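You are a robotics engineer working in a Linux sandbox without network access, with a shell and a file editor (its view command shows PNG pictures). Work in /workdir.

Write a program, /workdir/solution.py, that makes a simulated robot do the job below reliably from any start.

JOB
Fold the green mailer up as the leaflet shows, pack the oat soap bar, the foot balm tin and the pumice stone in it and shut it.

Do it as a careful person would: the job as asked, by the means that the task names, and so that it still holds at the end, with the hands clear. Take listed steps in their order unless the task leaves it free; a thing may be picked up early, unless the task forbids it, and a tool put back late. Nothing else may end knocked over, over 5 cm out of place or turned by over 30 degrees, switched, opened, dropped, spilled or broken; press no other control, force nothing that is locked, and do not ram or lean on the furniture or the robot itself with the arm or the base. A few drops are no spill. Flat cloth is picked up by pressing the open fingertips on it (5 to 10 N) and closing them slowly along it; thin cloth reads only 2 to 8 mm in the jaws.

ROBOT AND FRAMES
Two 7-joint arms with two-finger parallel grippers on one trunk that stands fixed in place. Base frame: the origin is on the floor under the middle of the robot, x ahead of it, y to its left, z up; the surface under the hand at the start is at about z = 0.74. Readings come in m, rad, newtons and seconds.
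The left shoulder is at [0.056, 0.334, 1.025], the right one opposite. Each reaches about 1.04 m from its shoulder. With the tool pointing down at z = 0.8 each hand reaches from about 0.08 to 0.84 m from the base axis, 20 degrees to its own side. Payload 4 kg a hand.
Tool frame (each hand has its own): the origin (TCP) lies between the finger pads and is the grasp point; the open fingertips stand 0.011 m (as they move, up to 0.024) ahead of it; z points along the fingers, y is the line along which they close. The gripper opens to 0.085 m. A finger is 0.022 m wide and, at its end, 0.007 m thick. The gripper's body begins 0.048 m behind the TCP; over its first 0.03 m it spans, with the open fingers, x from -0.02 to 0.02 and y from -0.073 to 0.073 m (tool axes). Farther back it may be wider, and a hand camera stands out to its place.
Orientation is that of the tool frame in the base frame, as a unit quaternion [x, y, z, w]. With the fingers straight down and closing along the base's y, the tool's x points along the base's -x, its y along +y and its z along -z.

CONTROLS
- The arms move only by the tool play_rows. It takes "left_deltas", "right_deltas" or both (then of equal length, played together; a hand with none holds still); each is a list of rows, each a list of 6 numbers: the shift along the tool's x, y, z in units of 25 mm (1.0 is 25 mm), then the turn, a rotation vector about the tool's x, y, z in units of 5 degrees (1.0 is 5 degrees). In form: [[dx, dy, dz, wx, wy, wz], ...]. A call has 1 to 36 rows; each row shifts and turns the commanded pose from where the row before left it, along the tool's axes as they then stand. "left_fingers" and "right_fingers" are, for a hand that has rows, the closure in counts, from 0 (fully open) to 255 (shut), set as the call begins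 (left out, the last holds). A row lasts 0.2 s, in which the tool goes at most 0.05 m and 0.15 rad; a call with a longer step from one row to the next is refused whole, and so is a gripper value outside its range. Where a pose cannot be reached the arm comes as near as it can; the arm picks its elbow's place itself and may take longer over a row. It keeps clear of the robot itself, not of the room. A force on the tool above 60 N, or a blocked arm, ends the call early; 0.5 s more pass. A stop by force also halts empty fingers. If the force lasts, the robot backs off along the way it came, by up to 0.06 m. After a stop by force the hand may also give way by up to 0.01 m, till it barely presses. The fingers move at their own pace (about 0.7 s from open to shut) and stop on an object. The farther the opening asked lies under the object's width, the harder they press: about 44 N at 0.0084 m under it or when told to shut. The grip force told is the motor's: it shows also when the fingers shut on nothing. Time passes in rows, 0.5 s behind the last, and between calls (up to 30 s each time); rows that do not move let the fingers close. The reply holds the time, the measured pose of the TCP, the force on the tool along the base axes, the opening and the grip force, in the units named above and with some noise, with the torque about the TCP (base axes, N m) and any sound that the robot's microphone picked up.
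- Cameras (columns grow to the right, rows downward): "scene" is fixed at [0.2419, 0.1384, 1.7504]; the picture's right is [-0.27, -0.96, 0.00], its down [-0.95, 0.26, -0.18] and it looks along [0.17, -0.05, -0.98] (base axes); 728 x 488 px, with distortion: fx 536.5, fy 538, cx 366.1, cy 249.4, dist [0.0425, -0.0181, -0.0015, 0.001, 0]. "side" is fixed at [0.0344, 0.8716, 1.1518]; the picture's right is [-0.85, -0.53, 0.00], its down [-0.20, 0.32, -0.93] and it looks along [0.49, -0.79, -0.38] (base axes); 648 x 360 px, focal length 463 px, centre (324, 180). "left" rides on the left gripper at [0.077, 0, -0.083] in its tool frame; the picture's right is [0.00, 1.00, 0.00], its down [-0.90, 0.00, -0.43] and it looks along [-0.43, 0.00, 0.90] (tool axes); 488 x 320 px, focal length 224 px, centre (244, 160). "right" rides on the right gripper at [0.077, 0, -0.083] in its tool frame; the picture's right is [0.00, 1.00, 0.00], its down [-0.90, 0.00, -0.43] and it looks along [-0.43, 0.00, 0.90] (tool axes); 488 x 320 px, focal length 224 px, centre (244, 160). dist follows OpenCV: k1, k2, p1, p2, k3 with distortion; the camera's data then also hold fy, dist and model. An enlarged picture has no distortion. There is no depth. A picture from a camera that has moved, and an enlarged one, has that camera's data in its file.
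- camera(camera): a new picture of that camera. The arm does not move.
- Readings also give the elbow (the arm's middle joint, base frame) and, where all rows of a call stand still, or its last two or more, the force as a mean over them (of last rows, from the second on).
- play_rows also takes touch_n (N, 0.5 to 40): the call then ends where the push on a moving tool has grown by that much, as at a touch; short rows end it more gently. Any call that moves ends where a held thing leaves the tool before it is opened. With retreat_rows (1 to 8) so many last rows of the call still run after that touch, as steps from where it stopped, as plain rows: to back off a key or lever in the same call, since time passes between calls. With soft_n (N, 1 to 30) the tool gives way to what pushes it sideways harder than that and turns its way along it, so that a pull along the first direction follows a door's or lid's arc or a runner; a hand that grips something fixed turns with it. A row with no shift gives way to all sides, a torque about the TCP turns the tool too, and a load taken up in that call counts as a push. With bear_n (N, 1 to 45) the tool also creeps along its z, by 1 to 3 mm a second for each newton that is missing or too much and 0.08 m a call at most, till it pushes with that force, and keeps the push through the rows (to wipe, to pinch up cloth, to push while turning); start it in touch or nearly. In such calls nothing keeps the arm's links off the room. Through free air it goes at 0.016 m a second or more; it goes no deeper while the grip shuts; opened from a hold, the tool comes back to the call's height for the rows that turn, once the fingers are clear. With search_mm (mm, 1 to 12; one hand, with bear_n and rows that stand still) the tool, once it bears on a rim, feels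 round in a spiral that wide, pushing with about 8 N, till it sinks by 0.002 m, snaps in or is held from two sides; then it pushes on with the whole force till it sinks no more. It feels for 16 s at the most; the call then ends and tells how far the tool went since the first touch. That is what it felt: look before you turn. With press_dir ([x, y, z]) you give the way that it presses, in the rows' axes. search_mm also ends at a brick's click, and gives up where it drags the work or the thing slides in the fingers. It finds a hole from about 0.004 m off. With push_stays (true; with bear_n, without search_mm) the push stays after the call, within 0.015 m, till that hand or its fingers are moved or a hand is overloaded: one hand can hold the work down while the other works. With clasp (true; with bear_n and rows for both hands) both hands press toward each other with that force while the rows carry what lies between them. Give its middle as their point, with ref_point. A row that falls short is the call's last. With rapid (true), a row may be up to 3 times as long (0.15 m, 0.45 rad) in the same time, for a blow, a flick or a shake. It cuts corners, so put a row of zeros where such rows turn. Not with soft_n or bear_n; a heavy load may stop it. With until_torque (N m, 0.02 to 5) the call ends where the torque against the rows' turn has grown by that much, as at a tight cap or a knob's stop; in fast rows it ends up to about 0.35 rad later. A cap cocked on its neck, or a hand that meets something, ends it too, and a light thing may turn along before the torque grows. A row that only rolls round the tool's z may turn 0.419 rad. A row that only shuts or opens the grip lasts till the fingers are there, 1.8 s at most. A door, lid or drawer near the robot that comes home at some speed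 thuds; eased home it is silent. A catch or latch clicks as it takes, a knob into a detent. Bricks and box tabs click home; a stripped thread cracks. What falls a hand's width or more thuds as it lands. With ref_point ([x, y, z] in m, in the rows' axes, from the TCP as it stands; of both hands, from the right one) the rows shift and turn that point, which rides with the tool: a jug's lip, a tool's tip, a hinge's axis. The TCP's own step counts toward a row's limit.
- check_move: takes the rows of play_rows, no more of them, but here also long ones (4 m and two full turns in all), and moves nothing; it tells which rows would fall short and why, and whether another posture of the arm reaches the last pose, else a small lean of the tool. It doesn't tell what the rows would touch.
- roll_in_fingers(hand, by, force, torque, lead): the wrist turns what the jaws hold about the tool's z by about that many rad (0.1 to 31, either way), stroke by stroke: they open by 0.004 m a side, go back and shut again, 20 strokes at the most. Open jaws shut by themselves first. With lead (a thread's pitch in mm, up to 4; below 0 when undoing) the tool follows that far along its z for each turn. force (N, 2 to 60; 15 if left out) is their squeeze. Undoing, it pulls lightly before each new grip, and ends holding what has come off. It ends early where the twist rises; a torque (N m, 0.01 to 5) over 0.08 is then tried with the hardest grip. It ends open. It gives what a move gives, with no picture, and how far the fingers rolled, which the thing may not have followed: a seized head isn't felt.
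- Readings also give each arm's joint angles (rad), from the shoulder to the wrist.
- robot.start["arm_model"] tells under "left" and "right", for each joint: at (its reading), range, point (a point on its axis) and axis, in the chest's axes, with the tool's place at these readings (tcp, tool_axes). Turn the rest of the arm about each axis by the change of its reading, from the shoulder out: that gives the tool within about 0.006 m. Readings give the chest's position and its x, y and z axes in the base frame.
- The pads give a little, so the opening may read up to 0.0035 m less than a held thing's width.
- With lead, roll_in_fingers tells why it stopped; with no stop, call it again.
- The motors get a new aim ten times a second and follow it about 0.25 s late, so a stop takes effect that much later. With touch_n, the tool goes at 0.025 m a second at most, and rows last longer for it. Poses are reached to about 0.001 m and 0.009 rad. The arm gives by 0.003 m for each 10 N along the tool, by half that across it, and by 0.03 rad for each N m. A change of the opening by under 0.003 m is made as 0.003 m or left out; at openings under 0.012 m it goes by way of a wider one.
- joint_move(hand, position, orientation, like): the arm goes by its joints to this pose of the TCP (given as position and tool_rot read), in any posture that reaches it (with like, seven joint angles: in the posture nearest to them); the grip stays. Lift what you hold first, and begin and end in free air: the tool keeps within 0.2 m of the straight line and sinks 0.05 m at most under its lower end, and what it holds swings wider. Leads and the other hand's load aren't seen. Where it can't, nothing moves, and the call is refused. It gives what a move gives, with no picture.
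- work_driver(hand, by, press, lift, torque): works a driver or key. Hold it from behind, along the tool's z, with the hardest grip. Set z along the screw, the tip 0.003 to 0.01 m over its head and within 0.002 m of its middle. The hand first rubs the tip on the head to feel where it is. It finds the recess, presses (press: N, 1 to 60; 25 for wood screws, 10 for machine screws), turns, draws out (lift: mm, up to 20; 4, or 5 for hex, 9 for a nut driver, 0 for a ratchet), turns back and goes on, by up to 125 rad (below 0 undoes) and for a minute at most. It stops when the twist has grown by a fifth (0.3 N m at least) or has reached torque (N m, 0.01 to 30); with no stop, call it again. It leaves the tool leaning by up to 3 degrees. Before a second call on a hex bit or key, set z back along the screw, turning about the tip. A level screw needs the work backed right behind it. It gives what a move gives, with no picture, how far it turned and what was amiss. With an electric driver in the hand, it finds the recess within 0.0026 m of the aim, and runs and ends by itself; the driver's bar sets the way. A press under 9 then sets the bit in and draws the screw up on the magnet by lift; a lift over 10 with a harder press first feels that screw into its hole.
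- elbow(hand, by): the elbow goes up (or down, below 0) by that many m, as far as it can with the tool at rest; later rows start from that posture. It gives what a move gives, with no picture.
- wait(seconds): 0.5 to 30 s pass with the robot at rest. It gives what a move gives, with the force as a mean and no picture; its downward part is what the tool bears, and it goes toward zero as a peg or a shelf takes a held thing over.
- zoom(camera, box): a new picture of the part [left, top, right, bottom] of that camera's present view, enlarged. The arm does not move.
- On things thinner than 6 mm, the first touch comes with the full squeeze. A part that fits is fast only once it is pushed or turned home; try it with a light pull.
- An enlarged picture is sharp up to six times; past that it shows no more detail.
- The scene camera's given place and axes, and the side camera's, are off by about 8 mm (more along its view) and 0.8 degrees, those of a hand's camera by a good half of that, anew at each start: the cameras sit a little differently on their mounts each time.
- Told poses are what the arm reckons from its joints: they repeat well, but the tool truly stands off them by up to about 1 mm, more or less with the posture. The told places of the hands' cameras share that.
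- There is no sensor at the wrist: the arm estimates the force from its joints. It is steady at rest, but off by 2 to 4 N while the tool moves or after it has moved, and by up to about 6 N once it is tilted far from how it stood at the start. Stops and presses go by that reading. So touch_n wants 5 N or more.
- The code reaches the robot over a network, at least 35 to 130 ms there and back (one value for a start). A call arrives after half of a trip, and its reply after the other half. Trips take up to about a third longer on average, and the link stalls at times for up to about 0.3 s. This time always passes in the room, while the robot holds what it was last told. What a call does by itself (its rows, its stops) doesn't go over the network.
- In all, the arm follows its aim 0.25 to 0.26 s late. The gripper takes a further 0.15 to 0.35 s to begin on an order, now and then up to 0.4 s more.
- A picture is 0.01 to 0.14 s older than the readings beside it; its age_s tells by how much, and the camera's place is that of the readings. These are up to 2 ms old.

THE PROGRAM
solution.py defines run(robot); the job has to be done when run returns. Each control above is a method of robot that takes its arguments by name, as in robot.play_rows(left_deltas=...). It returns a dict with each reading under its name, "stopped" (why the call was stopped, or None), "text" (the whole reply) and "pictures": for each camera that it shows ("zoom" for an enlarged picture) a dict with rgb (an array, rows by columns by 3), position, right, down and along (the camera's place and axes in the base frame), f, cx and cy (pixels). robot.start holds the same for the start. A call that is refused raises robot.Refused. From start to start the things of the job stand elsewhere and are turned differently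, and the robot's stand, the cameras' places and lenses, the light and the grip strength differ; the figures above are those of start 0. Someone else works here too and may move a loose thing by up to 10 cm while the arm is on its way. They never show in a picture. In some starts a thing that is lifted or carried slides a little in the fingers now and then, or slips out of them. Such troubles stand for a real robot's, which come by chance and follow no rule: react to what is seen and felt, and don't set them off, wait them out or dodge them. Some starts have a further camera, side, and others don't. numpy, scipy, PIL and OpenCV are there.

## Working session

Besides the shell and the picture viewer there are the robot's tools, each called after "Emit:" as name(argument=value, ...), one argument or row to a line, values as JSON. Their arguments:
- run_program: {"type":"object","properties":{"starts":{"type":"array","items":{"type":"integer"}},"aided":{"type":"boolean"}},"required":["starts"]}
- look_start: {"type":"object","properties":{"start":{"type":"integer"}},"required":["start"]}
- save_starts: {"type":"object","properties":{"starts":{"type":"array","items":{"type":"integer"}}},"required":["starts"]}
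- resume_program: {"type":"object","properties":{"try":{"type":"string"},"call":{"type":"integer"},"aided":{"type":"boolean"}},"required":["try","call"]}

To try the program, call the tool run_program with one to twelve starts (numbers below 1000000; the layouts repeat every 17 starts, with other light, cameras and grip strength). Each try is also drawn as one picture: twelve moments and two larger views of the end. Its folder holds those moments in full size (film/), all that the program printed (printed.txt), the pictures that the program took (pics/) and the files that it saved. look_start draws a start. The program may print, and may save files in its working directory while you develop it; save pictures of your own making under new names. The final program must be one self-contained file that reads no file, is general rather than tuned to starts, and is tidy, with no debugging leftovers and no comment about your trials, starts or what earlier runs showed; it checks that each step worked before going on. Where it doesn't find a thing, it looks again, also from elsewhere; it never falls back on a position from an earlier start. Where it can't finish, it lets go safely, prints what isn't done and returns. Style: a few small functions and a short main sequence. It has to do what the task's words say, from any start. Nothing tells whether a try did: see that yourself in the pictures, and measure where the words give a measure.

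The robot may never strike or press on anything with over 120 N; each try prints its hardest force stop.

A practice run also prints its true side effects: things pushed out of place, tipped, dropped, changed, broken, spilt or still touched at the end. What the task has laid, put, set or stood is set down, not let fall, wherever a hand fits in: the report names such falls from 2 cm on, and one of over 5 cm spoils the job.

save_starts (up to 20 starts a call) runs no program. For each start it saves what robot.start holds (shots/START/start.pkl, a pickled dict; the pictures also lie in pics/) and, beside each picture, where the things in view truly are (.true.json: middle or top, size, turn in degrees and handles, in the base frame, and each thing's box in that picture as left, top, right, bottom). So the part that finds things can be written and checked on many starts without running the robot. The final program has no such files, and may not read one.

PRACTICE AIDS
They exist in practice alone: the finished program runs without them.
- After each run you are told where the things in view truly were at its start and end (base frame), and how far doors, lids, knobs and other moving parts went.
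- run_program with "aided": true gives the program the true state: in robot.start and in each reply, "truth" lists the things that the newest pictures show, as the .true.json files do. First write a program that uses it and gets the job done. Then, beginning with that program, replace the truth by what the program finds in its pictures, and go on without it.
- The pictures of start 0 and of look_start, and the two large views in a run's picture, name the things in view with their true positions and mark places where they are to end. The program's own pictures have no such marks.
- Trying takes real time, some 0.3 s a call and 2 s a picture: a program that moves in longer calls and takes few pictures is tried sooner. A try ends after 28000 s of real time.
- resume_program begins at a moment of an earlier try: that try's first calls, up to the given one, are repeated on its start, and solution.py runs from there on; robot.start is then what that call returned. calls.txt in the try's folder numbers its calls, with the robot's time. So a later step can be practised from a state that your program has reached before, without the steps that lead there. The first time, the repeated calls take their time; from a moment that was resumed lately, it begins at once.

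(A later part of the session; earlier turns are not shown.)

```bash
cd /workdir && ls -la src dev | head -80 && wc -l src/*.py && cat dev/mk.py
```

```text
dev:
total 19092
drwxr-xr-x 2 agent agent    4096 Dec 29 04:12 .
drwxr-xr-x 8 agent agent    4096 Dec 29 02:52 ..
-rw-r--r-- 1 agent agent  842395 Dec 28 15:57 a.png
-rw-r--r-- 1 agent agent    1670 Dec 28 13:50 arm.py
-rw-r--r-- 1 agent agent 2337590 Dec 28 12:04 b.png
-rw-r--r-- 1 agent agent    6598 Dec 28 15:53 cal.pkl
-rw-r--r-- 1 agent agent     791 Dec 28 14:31 cmp.py
-rw-r--r-- 1 agent agent     565 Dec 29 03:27 dm.py
-rw-r--r-- 1 agent agent     776 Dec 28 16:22 drift.py
-rw-r--r-- 1 agent agent     684 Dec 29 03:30 drops.py
-rw-r--r-- 1 agent agent    3823 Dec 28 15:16 dry.py
-rw-r--r-- 1 agent agent    4413 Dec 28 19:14 dry2.py
-rw-r--r-- 1 agent agent     716 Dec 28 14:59 e.py
-rw-r--r-- 1 agent agent    1081 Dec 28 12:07 e1.py
-rw-r--r-- 1 agent agent     797 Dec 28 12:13 e2.py
-rw-r--r-- 1 agent agent     846 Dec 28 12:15 e3.py
-rw-r--r-- 1 agent agent    1019 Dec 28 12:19 e4.py
-rw-r--r-- 1 agent agent    1004 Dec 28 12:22 e5.py
-rw-r--r-- 1 agent agent    1346 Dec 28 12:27 e6.py
-rw-r--r-- 1 agent agent     757 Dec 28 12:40 e7.py
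-rw-r--r-- 1 agent agent    1071 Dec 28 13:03 e8.py
-rw-r--r-- 1 agent agent     695 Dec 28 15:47 e9.py
-rw-r--r-- 1 agent agent     413 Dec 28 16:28 ed.py
-rw-r--r-- 1 agent agent    1010 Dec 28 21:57 edge.py
-rw-r--r-- 1 agent agent     775 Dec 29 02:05 fb.py
-rw-r--r-- 1 agent agent     802 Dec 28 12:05 geo.py
-rw-r--r-- 1 agent agent    1059 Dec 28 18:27 items.py
-rw-r--r-- 1 agent agent     826 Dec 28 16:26 joints.py
-rw-r--r-- 1 agent agent     402 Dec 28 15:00 jp.py
-rw-r--r-- 1 agent agent    1007 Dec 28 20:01 jumps.py
-rw-r--r-- 1 agent agent    1199 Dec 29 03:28 jumps2.py
-rwxr-xr-x 1 agent agent     279 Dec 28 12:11 last.sh
-rw-r--r-- 1 agent agent    6533 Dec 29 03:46 layer.py
-rwxr-xr-x 1 agent agent     299 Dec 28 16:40 lg.sh
-rw-r--r-- 1 agent agent     818 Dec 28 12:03 lib0.py
-rw-r--r-- 1 agent agent    5254 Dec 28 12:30 lib1.py
-rw-r--r-- 1 agent agent    7859 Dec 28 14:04 lib2.py
-rw-r--r-- 1 agent agent     508 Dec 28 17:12 load.py
-rw-r--r-- 1 agent agent  165860 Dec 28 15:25 log.pkl
-rwxr-xr-x 1 agent agent     310 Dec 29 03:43 lp.sh
-rwxr-xr-x 1 agent agent     299 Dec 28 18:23 lq.sh
-rwxr-xr-x 1 agent agent     406 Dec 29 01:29 lw.sh
-rw-r--r-- 1 agent agent 3153290 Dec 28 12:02 m1.png
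-rw-r--r-- 1 agent agent 2834598 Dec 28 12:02 m2.png
-rw-r--r-- 1 agent agent 2769265 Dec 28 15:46 maps.png
-rw-r--r-- 1 agent agent    1219 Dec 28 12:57 maps.py
-rw-r--r-- 1 agent agent    2174 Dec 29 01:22 mk.py
-rw-r--r-- 1 agent agent    5753 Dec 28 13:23 model.py
-rw-r--r-- 1 agent agent     417 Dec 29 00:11 mont.py
-rw-r--r-- 1 agent agent    1030 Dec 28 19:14 newc.py
-rw-r--r-- 1 agent agent    1082 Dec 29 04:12 newc2.py
-rw-r--r-- 1 agent agent    1509 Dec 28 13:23 opt.py
-rw-r--r-- 1 agent agent     840 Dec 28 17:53 ov.py
-rw-r--r-- 1 agent agent     920 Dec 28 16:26 pol.py
-rw-r--r-- 1 agent agent     295 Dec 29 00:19 probe.py
-rw-r--r-- 1 agent agent      83 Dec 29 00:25 probe2.py
-rw-r--r-- 1 agent agent    1010 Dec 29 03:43 pum.py
-rw-r--r-- 1 agent agent    1631 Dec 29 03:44 pum2.py
-rw-r--r-- 1 agent agent    2022 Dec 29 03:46 pum3.py
-rw-r--r-- 1 agent agent   81958 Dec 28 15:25 q.pkl
-rw-r--r-- 1 agent agent     975 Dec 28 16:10 reach.py
-rw-r--r-- 1 agent agent 1434308 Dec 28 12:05 rect.png
-rw-r--r-- 1 agent agent     806 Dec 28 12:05 rect.py
-rw-r--r-- 1 agent agent     813 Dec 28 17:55 refind.py
-rw-r--r-- 1 agent agent    1010 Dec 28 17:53 relook.py
-rw-r--r-- 1 agent agent    2050 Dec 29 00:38 resurvey.py
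-rw-r--r-- 1 agent agent    1020 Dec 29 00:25 rolls.py
-rw-r--r-- 1 agent agent    2197 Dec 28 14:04 s1.py
-rw-r--r-- 1 agent agent    3252 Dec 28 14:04 s2.py
-rw-r--r-- 1 agent agent    2714 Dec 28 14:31 s3.py
-rw-r--r-- 1 agent agent    6603 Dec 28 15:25 s4.py
-rw-r--r-- 1 agent agent    1022 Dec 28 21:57 scoop.py
-rw-r--r-- 1 agent agent     743 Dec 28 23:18 scores.py
-rw-r--r-- 1 agent agent     924 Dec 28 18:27 slips.py
-rw-r--r-- 1 agent agent   24016 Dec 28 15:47 sol029.py
-rw-r--r-- 1 agent agent   55659 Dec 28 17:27 sol036.py
-rw-r--r-- 1 agent agent   64613 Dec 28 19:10 sol039dev.py
-rw-r--r-- 1 agent agent   61374 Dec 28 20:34 sol041.py
  123 src/a_model.py
  319 src/b_see.py
  173 src/c_rig.py
  336 src/d_fold.py
  362 src/e_pack.py
 1313 total
"""mk.py final | dev [END] | resume RUNDIR BEGIN [END] | exp RUNDIR CALL FILE [BEGIN END]"""
import sys,glob,pickle,base64,zlib,numpy as np
from scipy.spatial.transform import Rotation as Rot
src=''.join(open(f).read() for f in sorted(glob.glob('/workdir/src/*.py'))); a=sys.argv[1:]
if a[0]!='final':
    first,res,begin,end,extra=0,None,'survey','shut_lid',''
    if a[0]=='dev' and len(a)>1: end=a[1]
    if a[0] in('resume','exp'):
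        d=glob.glob(f'/workdir/runs/{a[1]}*')[0]; D=pickle.load(open(d+'/dump.pkl','rb')); M=D['marks']
        if a[0]=='resume': begin=a[2]; m=M.get(begin) or M['end']; end=a[3] if len(a)>3 else end
        else:
            n=int(a[2]); m=dict(max((m for m in M.values() if m['n']<=n),key=lambda m:m['n']))
            if 'snaps' in D: m.update(D['snaps'][n])
            else:
                G=m['goal']=dict(m['goal'])
                for c,name,k,r,_ in D['calls']:
                    for s,h in (-1,'left'),(1,'right'):
                        if m['n']<c<=n:
                            if name=='joint_move' and k['hand']==h: G[s]=(np.array(k['position'])*1000,Rot.from_quat(k['orientation']).as_matrix())
                            for x in k.get(h+'_deltas',[]): x=np.array(x); p,R=G[s]; G[s]=(p+R@x[:3]*25,R@Rot.from_rotvec(np.radians(x[3:]*5)).as_matrix())
                for l in D['looks']:
                    if m['n']<l[0]<=n: m['state']=l[4]; m['springy']=l[1][1]|set(l[2] or ())
            m['n']=n; extra='\n'+open(a[3]).read(); begin='experiment'
            extra+=f'\nSTEPS=(experiment,)+STEPS[[s.__name__ for s in STEPS].index({a[4] if len(a)>4 else "survey"!r}):]\n'; end=a[5] if len(a)>5 else 'experiment'
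        first=m['n']; res=base64.b64encode(zlib.compress(pickle.dumps(m))).decode(); print(d.split('/')[-1],'call',first)
    if a[0]=='raw':
        first=int(a[1]); extra='\n'+open(a[2]).read()+f'\nSTEPS=(experiment,)+STEPS[[s.__name__ for s in STEPS].index({a[3]!r}):]\n'; begin='experiment'; end=a[4]
    src+=open('/workdir/dev/layer.py').read()+extra+f'\nFIRST,RESUME,BEGIN,END={first},{res!r},{begin!r},{end!r}\n'
open('/workdir/solution.py','w').write(src); compile(src,'solution.py','exec')
```

```bash
cd /workdir && cat src/a_model.py src/b_see.py
```

```text
"""Fold a roll-end mailer, pack three things in it and shut it.

Lengths are in mm and angles in degrees. The box frame lies on the table under the middle of the
mailer's floor: x runs to the right wall, y towards the lid, z up. Sides are -1 (left) and +1 (right).
"""
import re
from collections import defaultdict, namedtuple

import cv2
import numpy as np
from scipy.spatial.transform import Rotation

LEFT, RIGHT = -1, 1
HAND = {LEFT: 'left', RIGHT: 'right'}
TABLE = 740.0
DOWN = np.diag([-1.0, 1.0, -1.0])
TIP = np.array([0, 0, 24.2])


class Failed(Exception):
    """A step did not work; the message tells what is left undone."""


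# ---------------------------------------------------------------- geometry

def sin(a):
    return np.sin(np.radians(a))


def cos(a):
    return np.cos(np.radians(a))


def rot(axis, angle):
    c, s = cos(angle), sin(angle)
    return np.array({'x': [[1, 0, 0], [0, c, -s], [0, s, c]],
                     'y': [[c, 0, s], [0, 1, 0], [-s, 0, c]],
                     'z': [[c, -s, 0], [s, c, 0], [0, 0, 1]]}[axis])


def aim(spin, front=0, right=0):
    """Fingers down and spun about the vertical, the wrist then leaning to the front and to the right."""
    return rot('x', front) @ rot('y', right) @ rot('z', spin) @ DOWN


def apart(a, b):
    """The level distance between two places."""
    return np.hypot(a[0] - b[0], a[1] - b[1])


def reach(gap):
    """How far the fingertips stand ahead of the TCP at this opening."""
    return np.sqrt(57.5 ** 2 - (gap / 2 - 5.5) ** 2) - 33


def mirrored(half):
    return half + [(-x, y) for x, y in half[::-1]]


def panels():
    """Each panel of the blank: (parent, axis of its crease, the crease's offset, outline when flat)."""
    notch = [(11 * sin(a), -112 + 11 * cos(a)) for a in (15, 45, 70, 90)]
    corner = [(50.3 + 22 * cos(a), 246.5 + 22 * sin(a)) for a in (0, 22, 45, 68, 90)]
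    table = {'floor': (None, 'x', 0, mirrored([(88.3, -54.1), (88.3, 54.1)])),
             'front': ('floor', 'x', -54.1, mirrored(notch + [(85, -112), (85, -54.1)])),
             'back': ('floor', 'x', 54.1, mirrored([(85, 54.1), (85, 112)])),
             'lid': ('back', 'x', 112, mirrored([(77.2, 112), (77.2, 216.8)])),
             'tuck': ('lid', 'x', 216.8, mirrored([(72.3, 216.8)] + corner))}
    ear = [(85, 57), (131, 57), (134.5, 61), (134.5, 94), (110, 108.5), (85, 110)]
    wing = [(77.2, 114), (86, 116), (97, 122), (110, 136), (125.5, 158), (125.5, 192.5), (77.2, 210)]
    inner = [(153, 51), (208.8, 48.3), (208.8, 38), (210.3, 37), (210.3, 20), (208.8, 19)]
    for s in HAND:
        for name, parent, outline in (
                ('front ear', 'front', [(x, -y) for x, y in ear]), ('back ear', 'back', ear), ('wing', 'lid', wing),
                ('outer', 'floor', [(88.3, -55.3), (146.2, -55.3), (146.2, 55.3), (88.3, 55.3)]),
                ('top', ('outer', s), [(146.2, -51.3), (153, -51.3), (153, 51.3), (146.2, 51.3)]),
                ('inner', ('top', s), inner + [(x, -y) for x, y in inner[::-1]])):
            table[name, s] = (parent, 'y', s * outline[0][0], [(s * x, y) for x, y in outline])
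    return table


def rim_samples(spacing=7):
    """Places along every edge of the panels: the edge's two corners and the share of the way between them."""
    samples, first = [], 0
    for *_, outline in PANELS.values():
        for i in range(len(outline)):
            j = (i + 1) % len(outline)
            count = int(round(np.linalg.norm(np.subtract(outline[i], outline[j])) / spacing))
            samples += [(first + i, first + j, [(k + 0.5) / count]) for k in range(count)]
        first += len(outline)
    return map(np.array, zip(*samples))


PANELS = panels()
RIM_FROM, RIM_TO, RIM_SHARE = rim_samples()


def box_frame(state):
    return np.array([state['x'], state['y'], TABLE]), rot('z', state['yaw'])


def slabs(state):
    """The mid-plane outline and the normal of each panel in the base frame, for a state that holds the
    mailer's x, y and yaw and the angle of each crease."""
    frames, found = {None: box_frame(state)}, []
    for name, (parent, axis, offset, outline) in PANELS.items():
        origin, R = frames[parent]
        pivot = np.array([0, offset, 1.5] if axis == 'x' else [offset, 0, 1.5])
        fold = rot(axis, state[name] * np.sign(offset) * (1 if axis == 'x' else -1))
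        origin, R = frames[name] = origin + R @ (pivot - fold @ pivot), R @ fold
        found.append((np.array(outline) @ R[:, :2].T + origin + 1.5 * R[:, 2], R[:, 2]))
    return found


def gripper_hulls(gap):
    """Corner points of convex pieces that enclose a gripper, in its tool frame."""
    def block(x0, x1, y0, y1, z0, z1):
        return [(x, y, z) for x in (x0, x1) for y in (y0, y1) for z in (z0, z1)]
    y, z = gap / 2, reach(gap)
    joint = block(-18, 18, y, y + 32, z - 54, z - 37)
    finger = [block(-11, 11, y, y + 13, z - 40, z), joint + block(-18, 18, 6, 66, -88, -68)]
    body = [block(-62, 40, -42, 42, -135, -85) + block(-20, 20, -35, 35, -70, -63), block(-45, 45, -45, 45, -330, -135)]
    return [np.array(h) * (1, s, 1) for h in finger for s in (-1, 1)] + [np.array(h) for h in body]


# ---------------------------------------------------------------- seeing the mailer

CARD = (0.68, 1, 0.76)


class View:
    """One picture of a hand camera, white-balanced, with the share of green card in each pixel and with
    the grippers masked out. The state's entries (side, 0..5) correct the camera's given place and axes."""

    def __init__(self, side, picture, reply, state):
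        self.side, self.f, self.centre = side, picture['f'], np.array([picture['cx'], picture['cy']]) - 0.5
        self.place = 1000 * np.array(picture['position'])
        self.axes = np.array([picture['right'], picture['down'], picture['along']]).T
        self.rgb = np.asarray(picture['rgb'], np.float32)
        self.size = np.array(self.rgb.shape[1::-1])
        self.free = self.unhidden(reply, state)
        if ('white', side) not in state:
            state['white', side] = self.table_colour()
        self.rgb /= state['white', side]
        self.green = self.card_share()

    def camera(self, state):
        error = np.array([state[self.side, i] for i in range(6)])
        return self.place + self.axes @ error[:3], self.axes @ Rotation.from_rotvec(np.radians(error[3:])).as_matrix()

    def pixels(self, seen):
        return self.centre + self.f * seen[..., :2] / np.maximum(seen[..., 2:], 1e-3)

    def paint(self, shapes, scale=1.0, convex=False):
        """A mask of polygons given in the camera's frame."""
        mask = np.zeros((self.size[::-1] * scale).astype(int), np.uint8)
        for shape in shapes:
            ahead = in_front(shape, convex)
            if len(ahead) > 2:
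                corners = np.int32(np.round(16 * ((self.pixels(ahead) + 0.5) * scale - 0.5)))
                cv2.fillPoly(mask, [cv2.convexHull(corners) if convex else corners], 255, shift=4)
        return mask

    def unhidden(self, reply, state):
        place, axes = self.camera(state)
        hulls = []
        for side, hand in HAND.items():
            p, R = measured(reply, side)
            pieces = gripper_hulls(1000 * reply[hand + '_finger_gap'])
            hulls += [(h @ R.T + p - place) @ axes for h in (pieces[:4] if side == self.side else pieces)]
        margin = 9 if state[self.side, 0] else 31
        return cv2.dilate(self.paint(hulls, convex=True), np.ones((margin, margin), np.uint8)) == 0

    def table_colour(self):
        """The tint of the bare table. The card's tint tells it roughly, also where the table is overexposed."""
        colours = cv2.blur(self.rgb, (3, 3))[self.free] + 1
        colours = colours[(colours[:, 1] > 0.5 * np.percentile(colours[:, 1], 90)) & (colours.max(1) < 250)]
        tint = colours / colours[:, 1:2]
        rough = np.median(np.vstack([tint[tint[:, 0] < 0.8], [CARD] * 100]), axis=0) / CARD
        return np.median(np.vstack([tint[abs(tint - rough).max(1) < 0.05], [rough] * 3000]), axis=0)

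    def card_share(self):
        r, g, b = cv2.split(cv2.GaussianBlur(self.rgb, (0, 0), 0.6))
        excess = g - (r + b) / 2
        pure = np.minimum(excess / (g + 6) / 0.22, (g - r) / (g + 6) / 0.22)
        near = np.ones((5, 5), np.uint8)
        edge = excess / np.maximum(cv2.dilate(excess, near), 1) * (cv2.dilate(pure, near) > 1)
        inside = cv2.erode(np.clip(2 * pure - 1, 0, 1), np.ones((3, 3), np.uint8))
        return np.maximum(np.clip(2 * edge - 0.5, 0, 1), inside)

    def faces(self, state, parts):
        """Each panel's near face in the camera's frame."""
        place, axes = self.camera(state)
        return [(p + 1.5 * n * np.sign((place - p[0]) @ n) - place) @ axes for p, n in parts]

    def rim(self, state, parts):
        """Points along all panels' edges in the camera's frame, and a step along the edge at each."""
        corners = np.vstack(self.faces(state, parts))
        along = corners[RIM_TO] - corners[RIM_FROM]
        return corners[RIM_FROM] + RIM_SHARE * along, along / np.linalg.norm(along, axis=1, keepdims=True)

    def edges(self, state, parts, width):
        """Which rim points lie on the silhouette, their outward normals, how far out the green ends there
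        (up to width pixels) and how far that can be trusted."""
        points, along = self.rim(state, parts)
        at = self.pixels(points)
        normal = (self.pixels(points + along) - at) @ [[0, 1], [-1, 0]]
        stretch = np.linalg.norm(normal, axis=1) + 1e-9
        normal /= stretch[:, None]
        across = np.float32(at[:, None] + np.arange(0.5 - width, width)[:, None] * normal[:, None])
        sample = lambda image: cv2.remap(np.float32(image), across, None, cv2.INTER_LINEAR)
        model = sample(self.paint(self.faces(state, parts)) / 255)
        step = model[:, :width].mean(1) - model[:, width:].mean(1)
        near = model[:, width - 3] - model[:, width + 2]
        used = (abs(step) > 0.9 - 1 / width) & (abs(near) > 0.9) & (sample(self.free).min(1) > 0.99) & (points[:, 2] > 25)
        facing = np.vstack([np.tile(n, (len(p), 1)) for p, n in parts])[RIM_FROM] @ self.axes
        used &= abs(np.sum(facing * points, 1)) > 0.12 * np.linalg.norm(points, axis=1)
        offset = sample(self.green).sum(1) - width
        doubt = np.hypot(width / 4, 0.8 * self.f / points[:, 2].clip(1))
        return used, (normal * np.sign(step)[:, None])[used], offset[used], doubt[used]

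    def from_above(self, image, state, x, y, z=0.0):
        """The image's values at these base-frame places, z over the table; 0 outside the picture."""
        place, axes = self.camera(state)
        uv = self.pixels((np.dstack([x, y, np.full(x.shape, TABLE + z)]) - place) @ axes)
        return cv2.remap(np.float32(image), np.float32(uv), None, cv2.INTER_LINEAR)


def measured(reply, side):
    hand = HAND[side]
    return 1000 * np.array(reply[hand + '_position']), Rotation.from_quat(reply[hand + '_tool_rot']).as_matrix()


def in_front(points, convex, near=8.0):
    """The part of a polygon, or of a convex body, that lies in front of the camera."""
    if points[:, 2].min() > near:
        return points
    kept = []
    for i, a in enumerate(points):
        if a[2] > near:
            kept.append(a)
        for b in points[:i] if convex else [points[(i + 1) % len(points)]]:
            if (a[2] > near) != (b[2] > near):
                kept.append(a + (b - a) * (near - a[2]) / (b[2] - a[2]))
    return np.array(kept)


def fit(views, state, spread, widths=(24, 24, 12, 12, 6, 6, 3, 3)):
    """Fits the entries of the state that spread names, each held near its old value by its spread.
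    Returns the new state and the share of the silhouette that runs along an edge of the green."""
    keys, sigma = list(spread), np.array(list(spread.values()), float)
    start, state = np.array([state[k] for k in keys]), state.copy()
    for width in widths:
        parts = slabs(state)
        edges = [view.edges(state, parts, width) for view in views]
        offset, doubt = (np.concatenate([e[i] for e in edges]) for i in (2, 3))

        def outward(changed):
            moved = defaultdict(float, {**state, **changed})
            parts = slabs(moved)
            return np.concatenate([np.sum(v.pixels(v.rim(moved, parts)[0][used]) * normal, 1)
                                   for v, (used, normal, _, _) in zip(views, edges)])

        here, now = outward({}), np.array([state[k] for k in keys])
        slopes = np.array([(outward({k: state[k] + 0.01}) - here) / 0.01 for k in keys])
        move = np.zeros(len(keys))
        for _ in range(4):
            weight = 1 / (doubt ** 2 + 2 * (offset - move @ slopes) ** 2)
            move = np.linalg.solve(slopes * weight @ slopes.T + np.diag(sigma ** -2),
                                   slopes * weight @ offset + (start - now) / sigma ** 2)
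        state.update(zip(keys, now + move))
    return state, np.sum(abs(offset) < 0.8 * width) / max(len(offset), 15)


def clash(views, state):
    """How many pixels differ between the model's silhouette and the green that is seen."""
    parts = slabs(state)
    return sum(np.sum((abs(v.paint(v.faces(state, parts), 0.25) / 255 - v.green[2::4, 2::4]) > 0.5) & v.free[2::4, 2::4])
               for v in views)


def likely_places(views, state, count=4):
    """The shifted and turned states near this one that suit the pictures best."""
    shifts = range(-125, 126, 25)
    states = [defaultdict(float, {**state, 'x': state['x'] + x, 'y': state['y'] + y, 'yaw': state['yaw'] + turn})
              for x in shifts for y in shifts for turn in (-30, -15, 0, 15, 30)]
    return [state] + sorted(states, key=lambda s: clash(views, s))[:count]


# ---------------------------------------------------------------- seeing the table and the things

GRID = 4.0
GRID_X, GRID_Y = np.meshgrid(np.arange(100, 1000, GRID), np.arange(-500, 800, GRID), indexing='ij')


def table_map(views, state, image_of, x=GRID_X, y=GRID_Y, z=0.0):
    """The mean over the views of an image of theirs, laid onto a level grid; nan where none shows it."""
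    total = sum(v.from_above(image_of(v) * v.free, state, x, y, z) for v in views)
    weight = sum(v.from_above(v.free, state, x, y, z) for v in views)
    return np.where(weight > 0.5, total / np.maximum(weight, 0.5), np.nan)


def best_match(votes, x, y, stencil_of, yaws, handicap=0):
    """The score, x, y and yaw at which a turned stencil gathers the most votes."""
    found, votes = [], np.float32(np.nan_to_num(votes))
    for yaw in yaws:
        score = cv2.filter2D(votes, -1, np.float32(stencil_of(yaw)), borderType=cv2.BORDER_CONSTANT) - handicap
        at = np.unravel_index(score.argmax(), score.shape)
        found.append((score[at], x[at], y[at], yaw))
    return max(found)


def slab_stencil(length, width, corner, inner, outer, pitch, yaw):
    """Gives the mean within a rounded rectangle, to a depth of inner, less the mean of a band round it."""
    half = int((np.hypot(length, width) / 2 + outer) / pitch)
    x, y = pitch * np.mgrid[-half:half + 1, -half:half + 1]
    u = abs(x * cos(yaw) + y * sin(yaw)) - length / 2 + corner
    v = abs(y * cos(yaw) - x * sin(yaw)) - width / 2 + corner
    distance = np.hypot(u.clip(0), v.clip(0)) + np.maximum(u, v).clip(None, 0) - corner
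    within = lambda d: np.clip((d - distance) / pitch + 0.5, 0, 1)
    inside, outside = within(0) - within(-inner), within(outer) - within(0)
    return inside / inside.sum() - outside / outside.sum()


def find_blank(views, state):
    """The flat blank's x, y and yaw, by a search of the whole table."""
    def stencil(yaw, half=75):
        mask = np.zeros((2 * half + 1,) * 2, np.float32)
        for points, _ in slabs(defaultdict(float, yaw=yaw)):
            cv2.fillPoly(mask, [np.int32(np.round(points[:, 1::-1] / GRID + half))], 1)
        return mask
    votes = table_map(views, state, lambda v: v.green) - 0.5
    return dict(zip(('x', 'y', 'yaw'), best_match(votes, GRID_X, GRID_Y, stencil, range(-270, 90, 5))[1:]))


def cells(points):
    """The row and column of the table's grid for base-frame points."""
    index = np.round((np.asarray(points)[..., :2] - (GRID_X[0, 0], GRID_Y[0, 0])) / GRID)
    return np.int32(np.clip(index, 0, np.array(GRID_X.shape) - 1))


def distance_to(polygons):
    mask = np.ones(GRID_X.shape, np.uint8)
    for polygon in polygons:
        cv2.fillPoly(mask, [cells(polygon)[:, ::-1].copy()], 0)
    return cv2.distanceTransform(mask, cv2.DIST_L2, 5) * GRID


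def tints(view):
    """The logarithms of red over green and of green over blue."""
    r, g, b = cv2.split(np.log(cv2.GaussianBlur(view.rgb, (0, 0), 0.8) + 8))
    return r - g, g - b


class Table:
    """The table's near edge, the tray, and how much room there is round the tray and the leaflet."""

    def __init__(self, views, state):
        warm = table_map(views, state, lambda v: sum(tints(v)))
        light = table_map(views, state, lambda v: np.log(v.rgb[..., 1] + 10))
        bare = distance_to([points for points, _ in slabs(state)]) > 8
        near = bare & (abs(GRID_Y - state['y']) < 450)
        rise = lambda image, most: np.nan_to_num(np.roll(image, -2, 0) - np.roll(image, 2, 0)).clip(-most, most)
        onto_table = (rise(light, 0.5) - 2 * rise(warm, 0.25)) * near * (GRID_X < state['x'])
        self.edge = GRID_X[onto_table.sum(1).argmax(), 0]
        ridge = cv2.morphologyEx(np.float32(np.nan_to_num(warm)).clip(0), cv2.MORPH_TOPHAT, np.ones((7, 7)))
        cream = (warm.clip(0, 0.15) + 2 * ridge.clip(0, 0.1)) * bare * (GRID_X > self.edge + 4) * (GRID_Y < 400)
        tin = cv2.morphologyEx(np.uint8(table_map(views, state, purple, z=25) > 0.4), cv2.MORPH_OPEN, np.ones((4, 4)))
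        to_tin = cv2.distanceTransform(1 - tin, cv2.DIST_L2, 5) * GRID
        rim = lambda yaw: slab_stencil(250, 150, 12, 10, 12, GRID, yaw)
        score, x, y, yaw = best_match(cream, GRID_X, GRID_Y, rim, range(0, 180, 3), np.clip((to_tin - 70) / 2000, 0, 0.07))
        self.tray = np.array([x, y]) if score > 0.02 else None
        self.to_tray = distance_to([cv2.boxPoints(((x, y), (250, 150), yaw))])
        self.to_rim = np.maximum(self.to_tray, cv2.distanceTransform(np.uint8(self.to_tray == 0), cv2.DIST_L2, 5) * GRID - 8)
        drawn = (table_map(views, state, lambda v: v.green) > 0.2) & near & (GRID_X > state['x'] + 100)
        drawn = cv2.morphologyEx(np.uint8(drawn), cv2.MORPH_OPEN, np.ones((3, 3), np.uint8)) > 0
        leaflet = [cv2.convexHull(np.float32(np.c_[GRID_X[drawn], GRID_Y[drawn]]))[:, 0]] if drawn.any() else []
        self.clearance = np.minimum(self.to_tray, distance_to(leaflet) - 40)

    def room(self, outline, x, y, yaw):
        """The least distance from the tray and the leaflet of box-frame points, for arrays of x and y."""
        places = np.stack([x, y], -1)[..., None, :] + outline @ rot('z', yaw)[:2, :2].T
        index = cells(places)
        return self.clearance[index[..., 0], index[..., 1]].min(-1)


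def purple(view):
    return np.clip(-tints(view)[1] / 0.2, 0, 1)


def brown(view):
    red, yellow = tints(view)
    return np.clip((red + yellow - 0.2) / 0.25, 0, 1) * (red > 0.08) * (yellow > 0.08)


def stony(view):
    red, yellow = tints(view)
    pink = np.clip((1.6 * red - yellow) / 0.05, -0.3, 1.3) * (red > 0)
    return pink * (1 - np.clip(3 * purple(view), 0, 1)) * np.clip((0.4 - red - yellow) / 0.1, 0, 1)


# The patch is where a thing shows its telling colour (length, width, corner radius), at these depths below its top.
# The side is that of the wall beside which it is packed; grip is how far down the fingers take it.
Thing = namedtuple('Thing', 'name width height colour patch depths side grip')
THINGS = (Thing('oat soap bar', 44, 23, brown, (69, 18, 1), (0,), RIGHT, 17),
          Thing('pumice stone', 40, 22, stony, (73, 39, 8), (3, 18), LEFT, 17),
          Thing('foot balm tin', 48, 21, purple, (48, 48, 24), (0, 5), 0, 10))
INSIDE = np.dstack(np.meshgrid(np.arange(-78, 79, 2), np.arange(-50, 51, 2), [0]))


def find_thing(thing, views, state, around, radius, floor, edge):
    """The x, y and yaw of a thing that lies so high over the table near that place and beyond its edge, or None."""
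    yaws = range(0, 180, 6) if thing.side else [0]
    for pitch in 3.0, 1.0:
        steps = np.arange(-radius, radius + 1, pitch)
        x, y = np.meshgrid(around[0] + steps, around[1] + steps, indexing='ij')
        votes = np.min([table_map(views, state, thing.colour, x, y, floor + thing.height - d) for d in thing.depths], axis=0)
        if thing.colour is not stony:
            votes = cv2.morphologyEx(np.float32(np.nan_to_num(votes)), cv2.MORPH_CLOSE, np.ones((int(9 / pitch),) * 2))
        stencil = lambda yaw: slab_stencil(*thing.patch, 30, 9, pitch, yaw)
        score, *around, yaw = best_match(votes, x, y, stencil, yaws, 1.0 * (x < edge + 12))
        radius, yaws = 60, yaw + np.arange(-6, 7) if thing.side else yaws
    return np.array([*around, yaw]) if score > 0.48 else None


def contents(view, state):
    """A map of the tints inside the box."""
    origin, B = box_frame(state)
    x, y, _ = np.moveaxis(origin + INSIDE @ B.T, 2, 0)
    return np.dstack([table_map([view], state, lambda _: tint, x, y, 19) for tint in tints(view)])


def newcomer(before, after):
    """The box-frame x and y of what is new in the second map of the box's contents, less what its sides add when
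    seen aslant, and the turn of its length from y; or None."""
    changed = np.uint8(np.linalg.norm(np.nan_to_num(after - before), axis=2) > 0.16)
    _, patch = cv2.connectedComponents(cv2.morphologyEx(changed, cv2.MORPH_OPEN, np.ones((8, 8))), connectivity=4)
    points = INSIDE[patch == 1 + np.bincount(patch.ravel(), minlength=2)[1:].argmax()][:, :2]
    if len(points) < 120:
        return None
    (xx, xy), (_, yy) = np.cov(points.T)
    return np.r_[points.mean(0) - (2.5, 1.5), np.degrees(np.arctan2(-2 * xy, yy - xx)) / 2]
```

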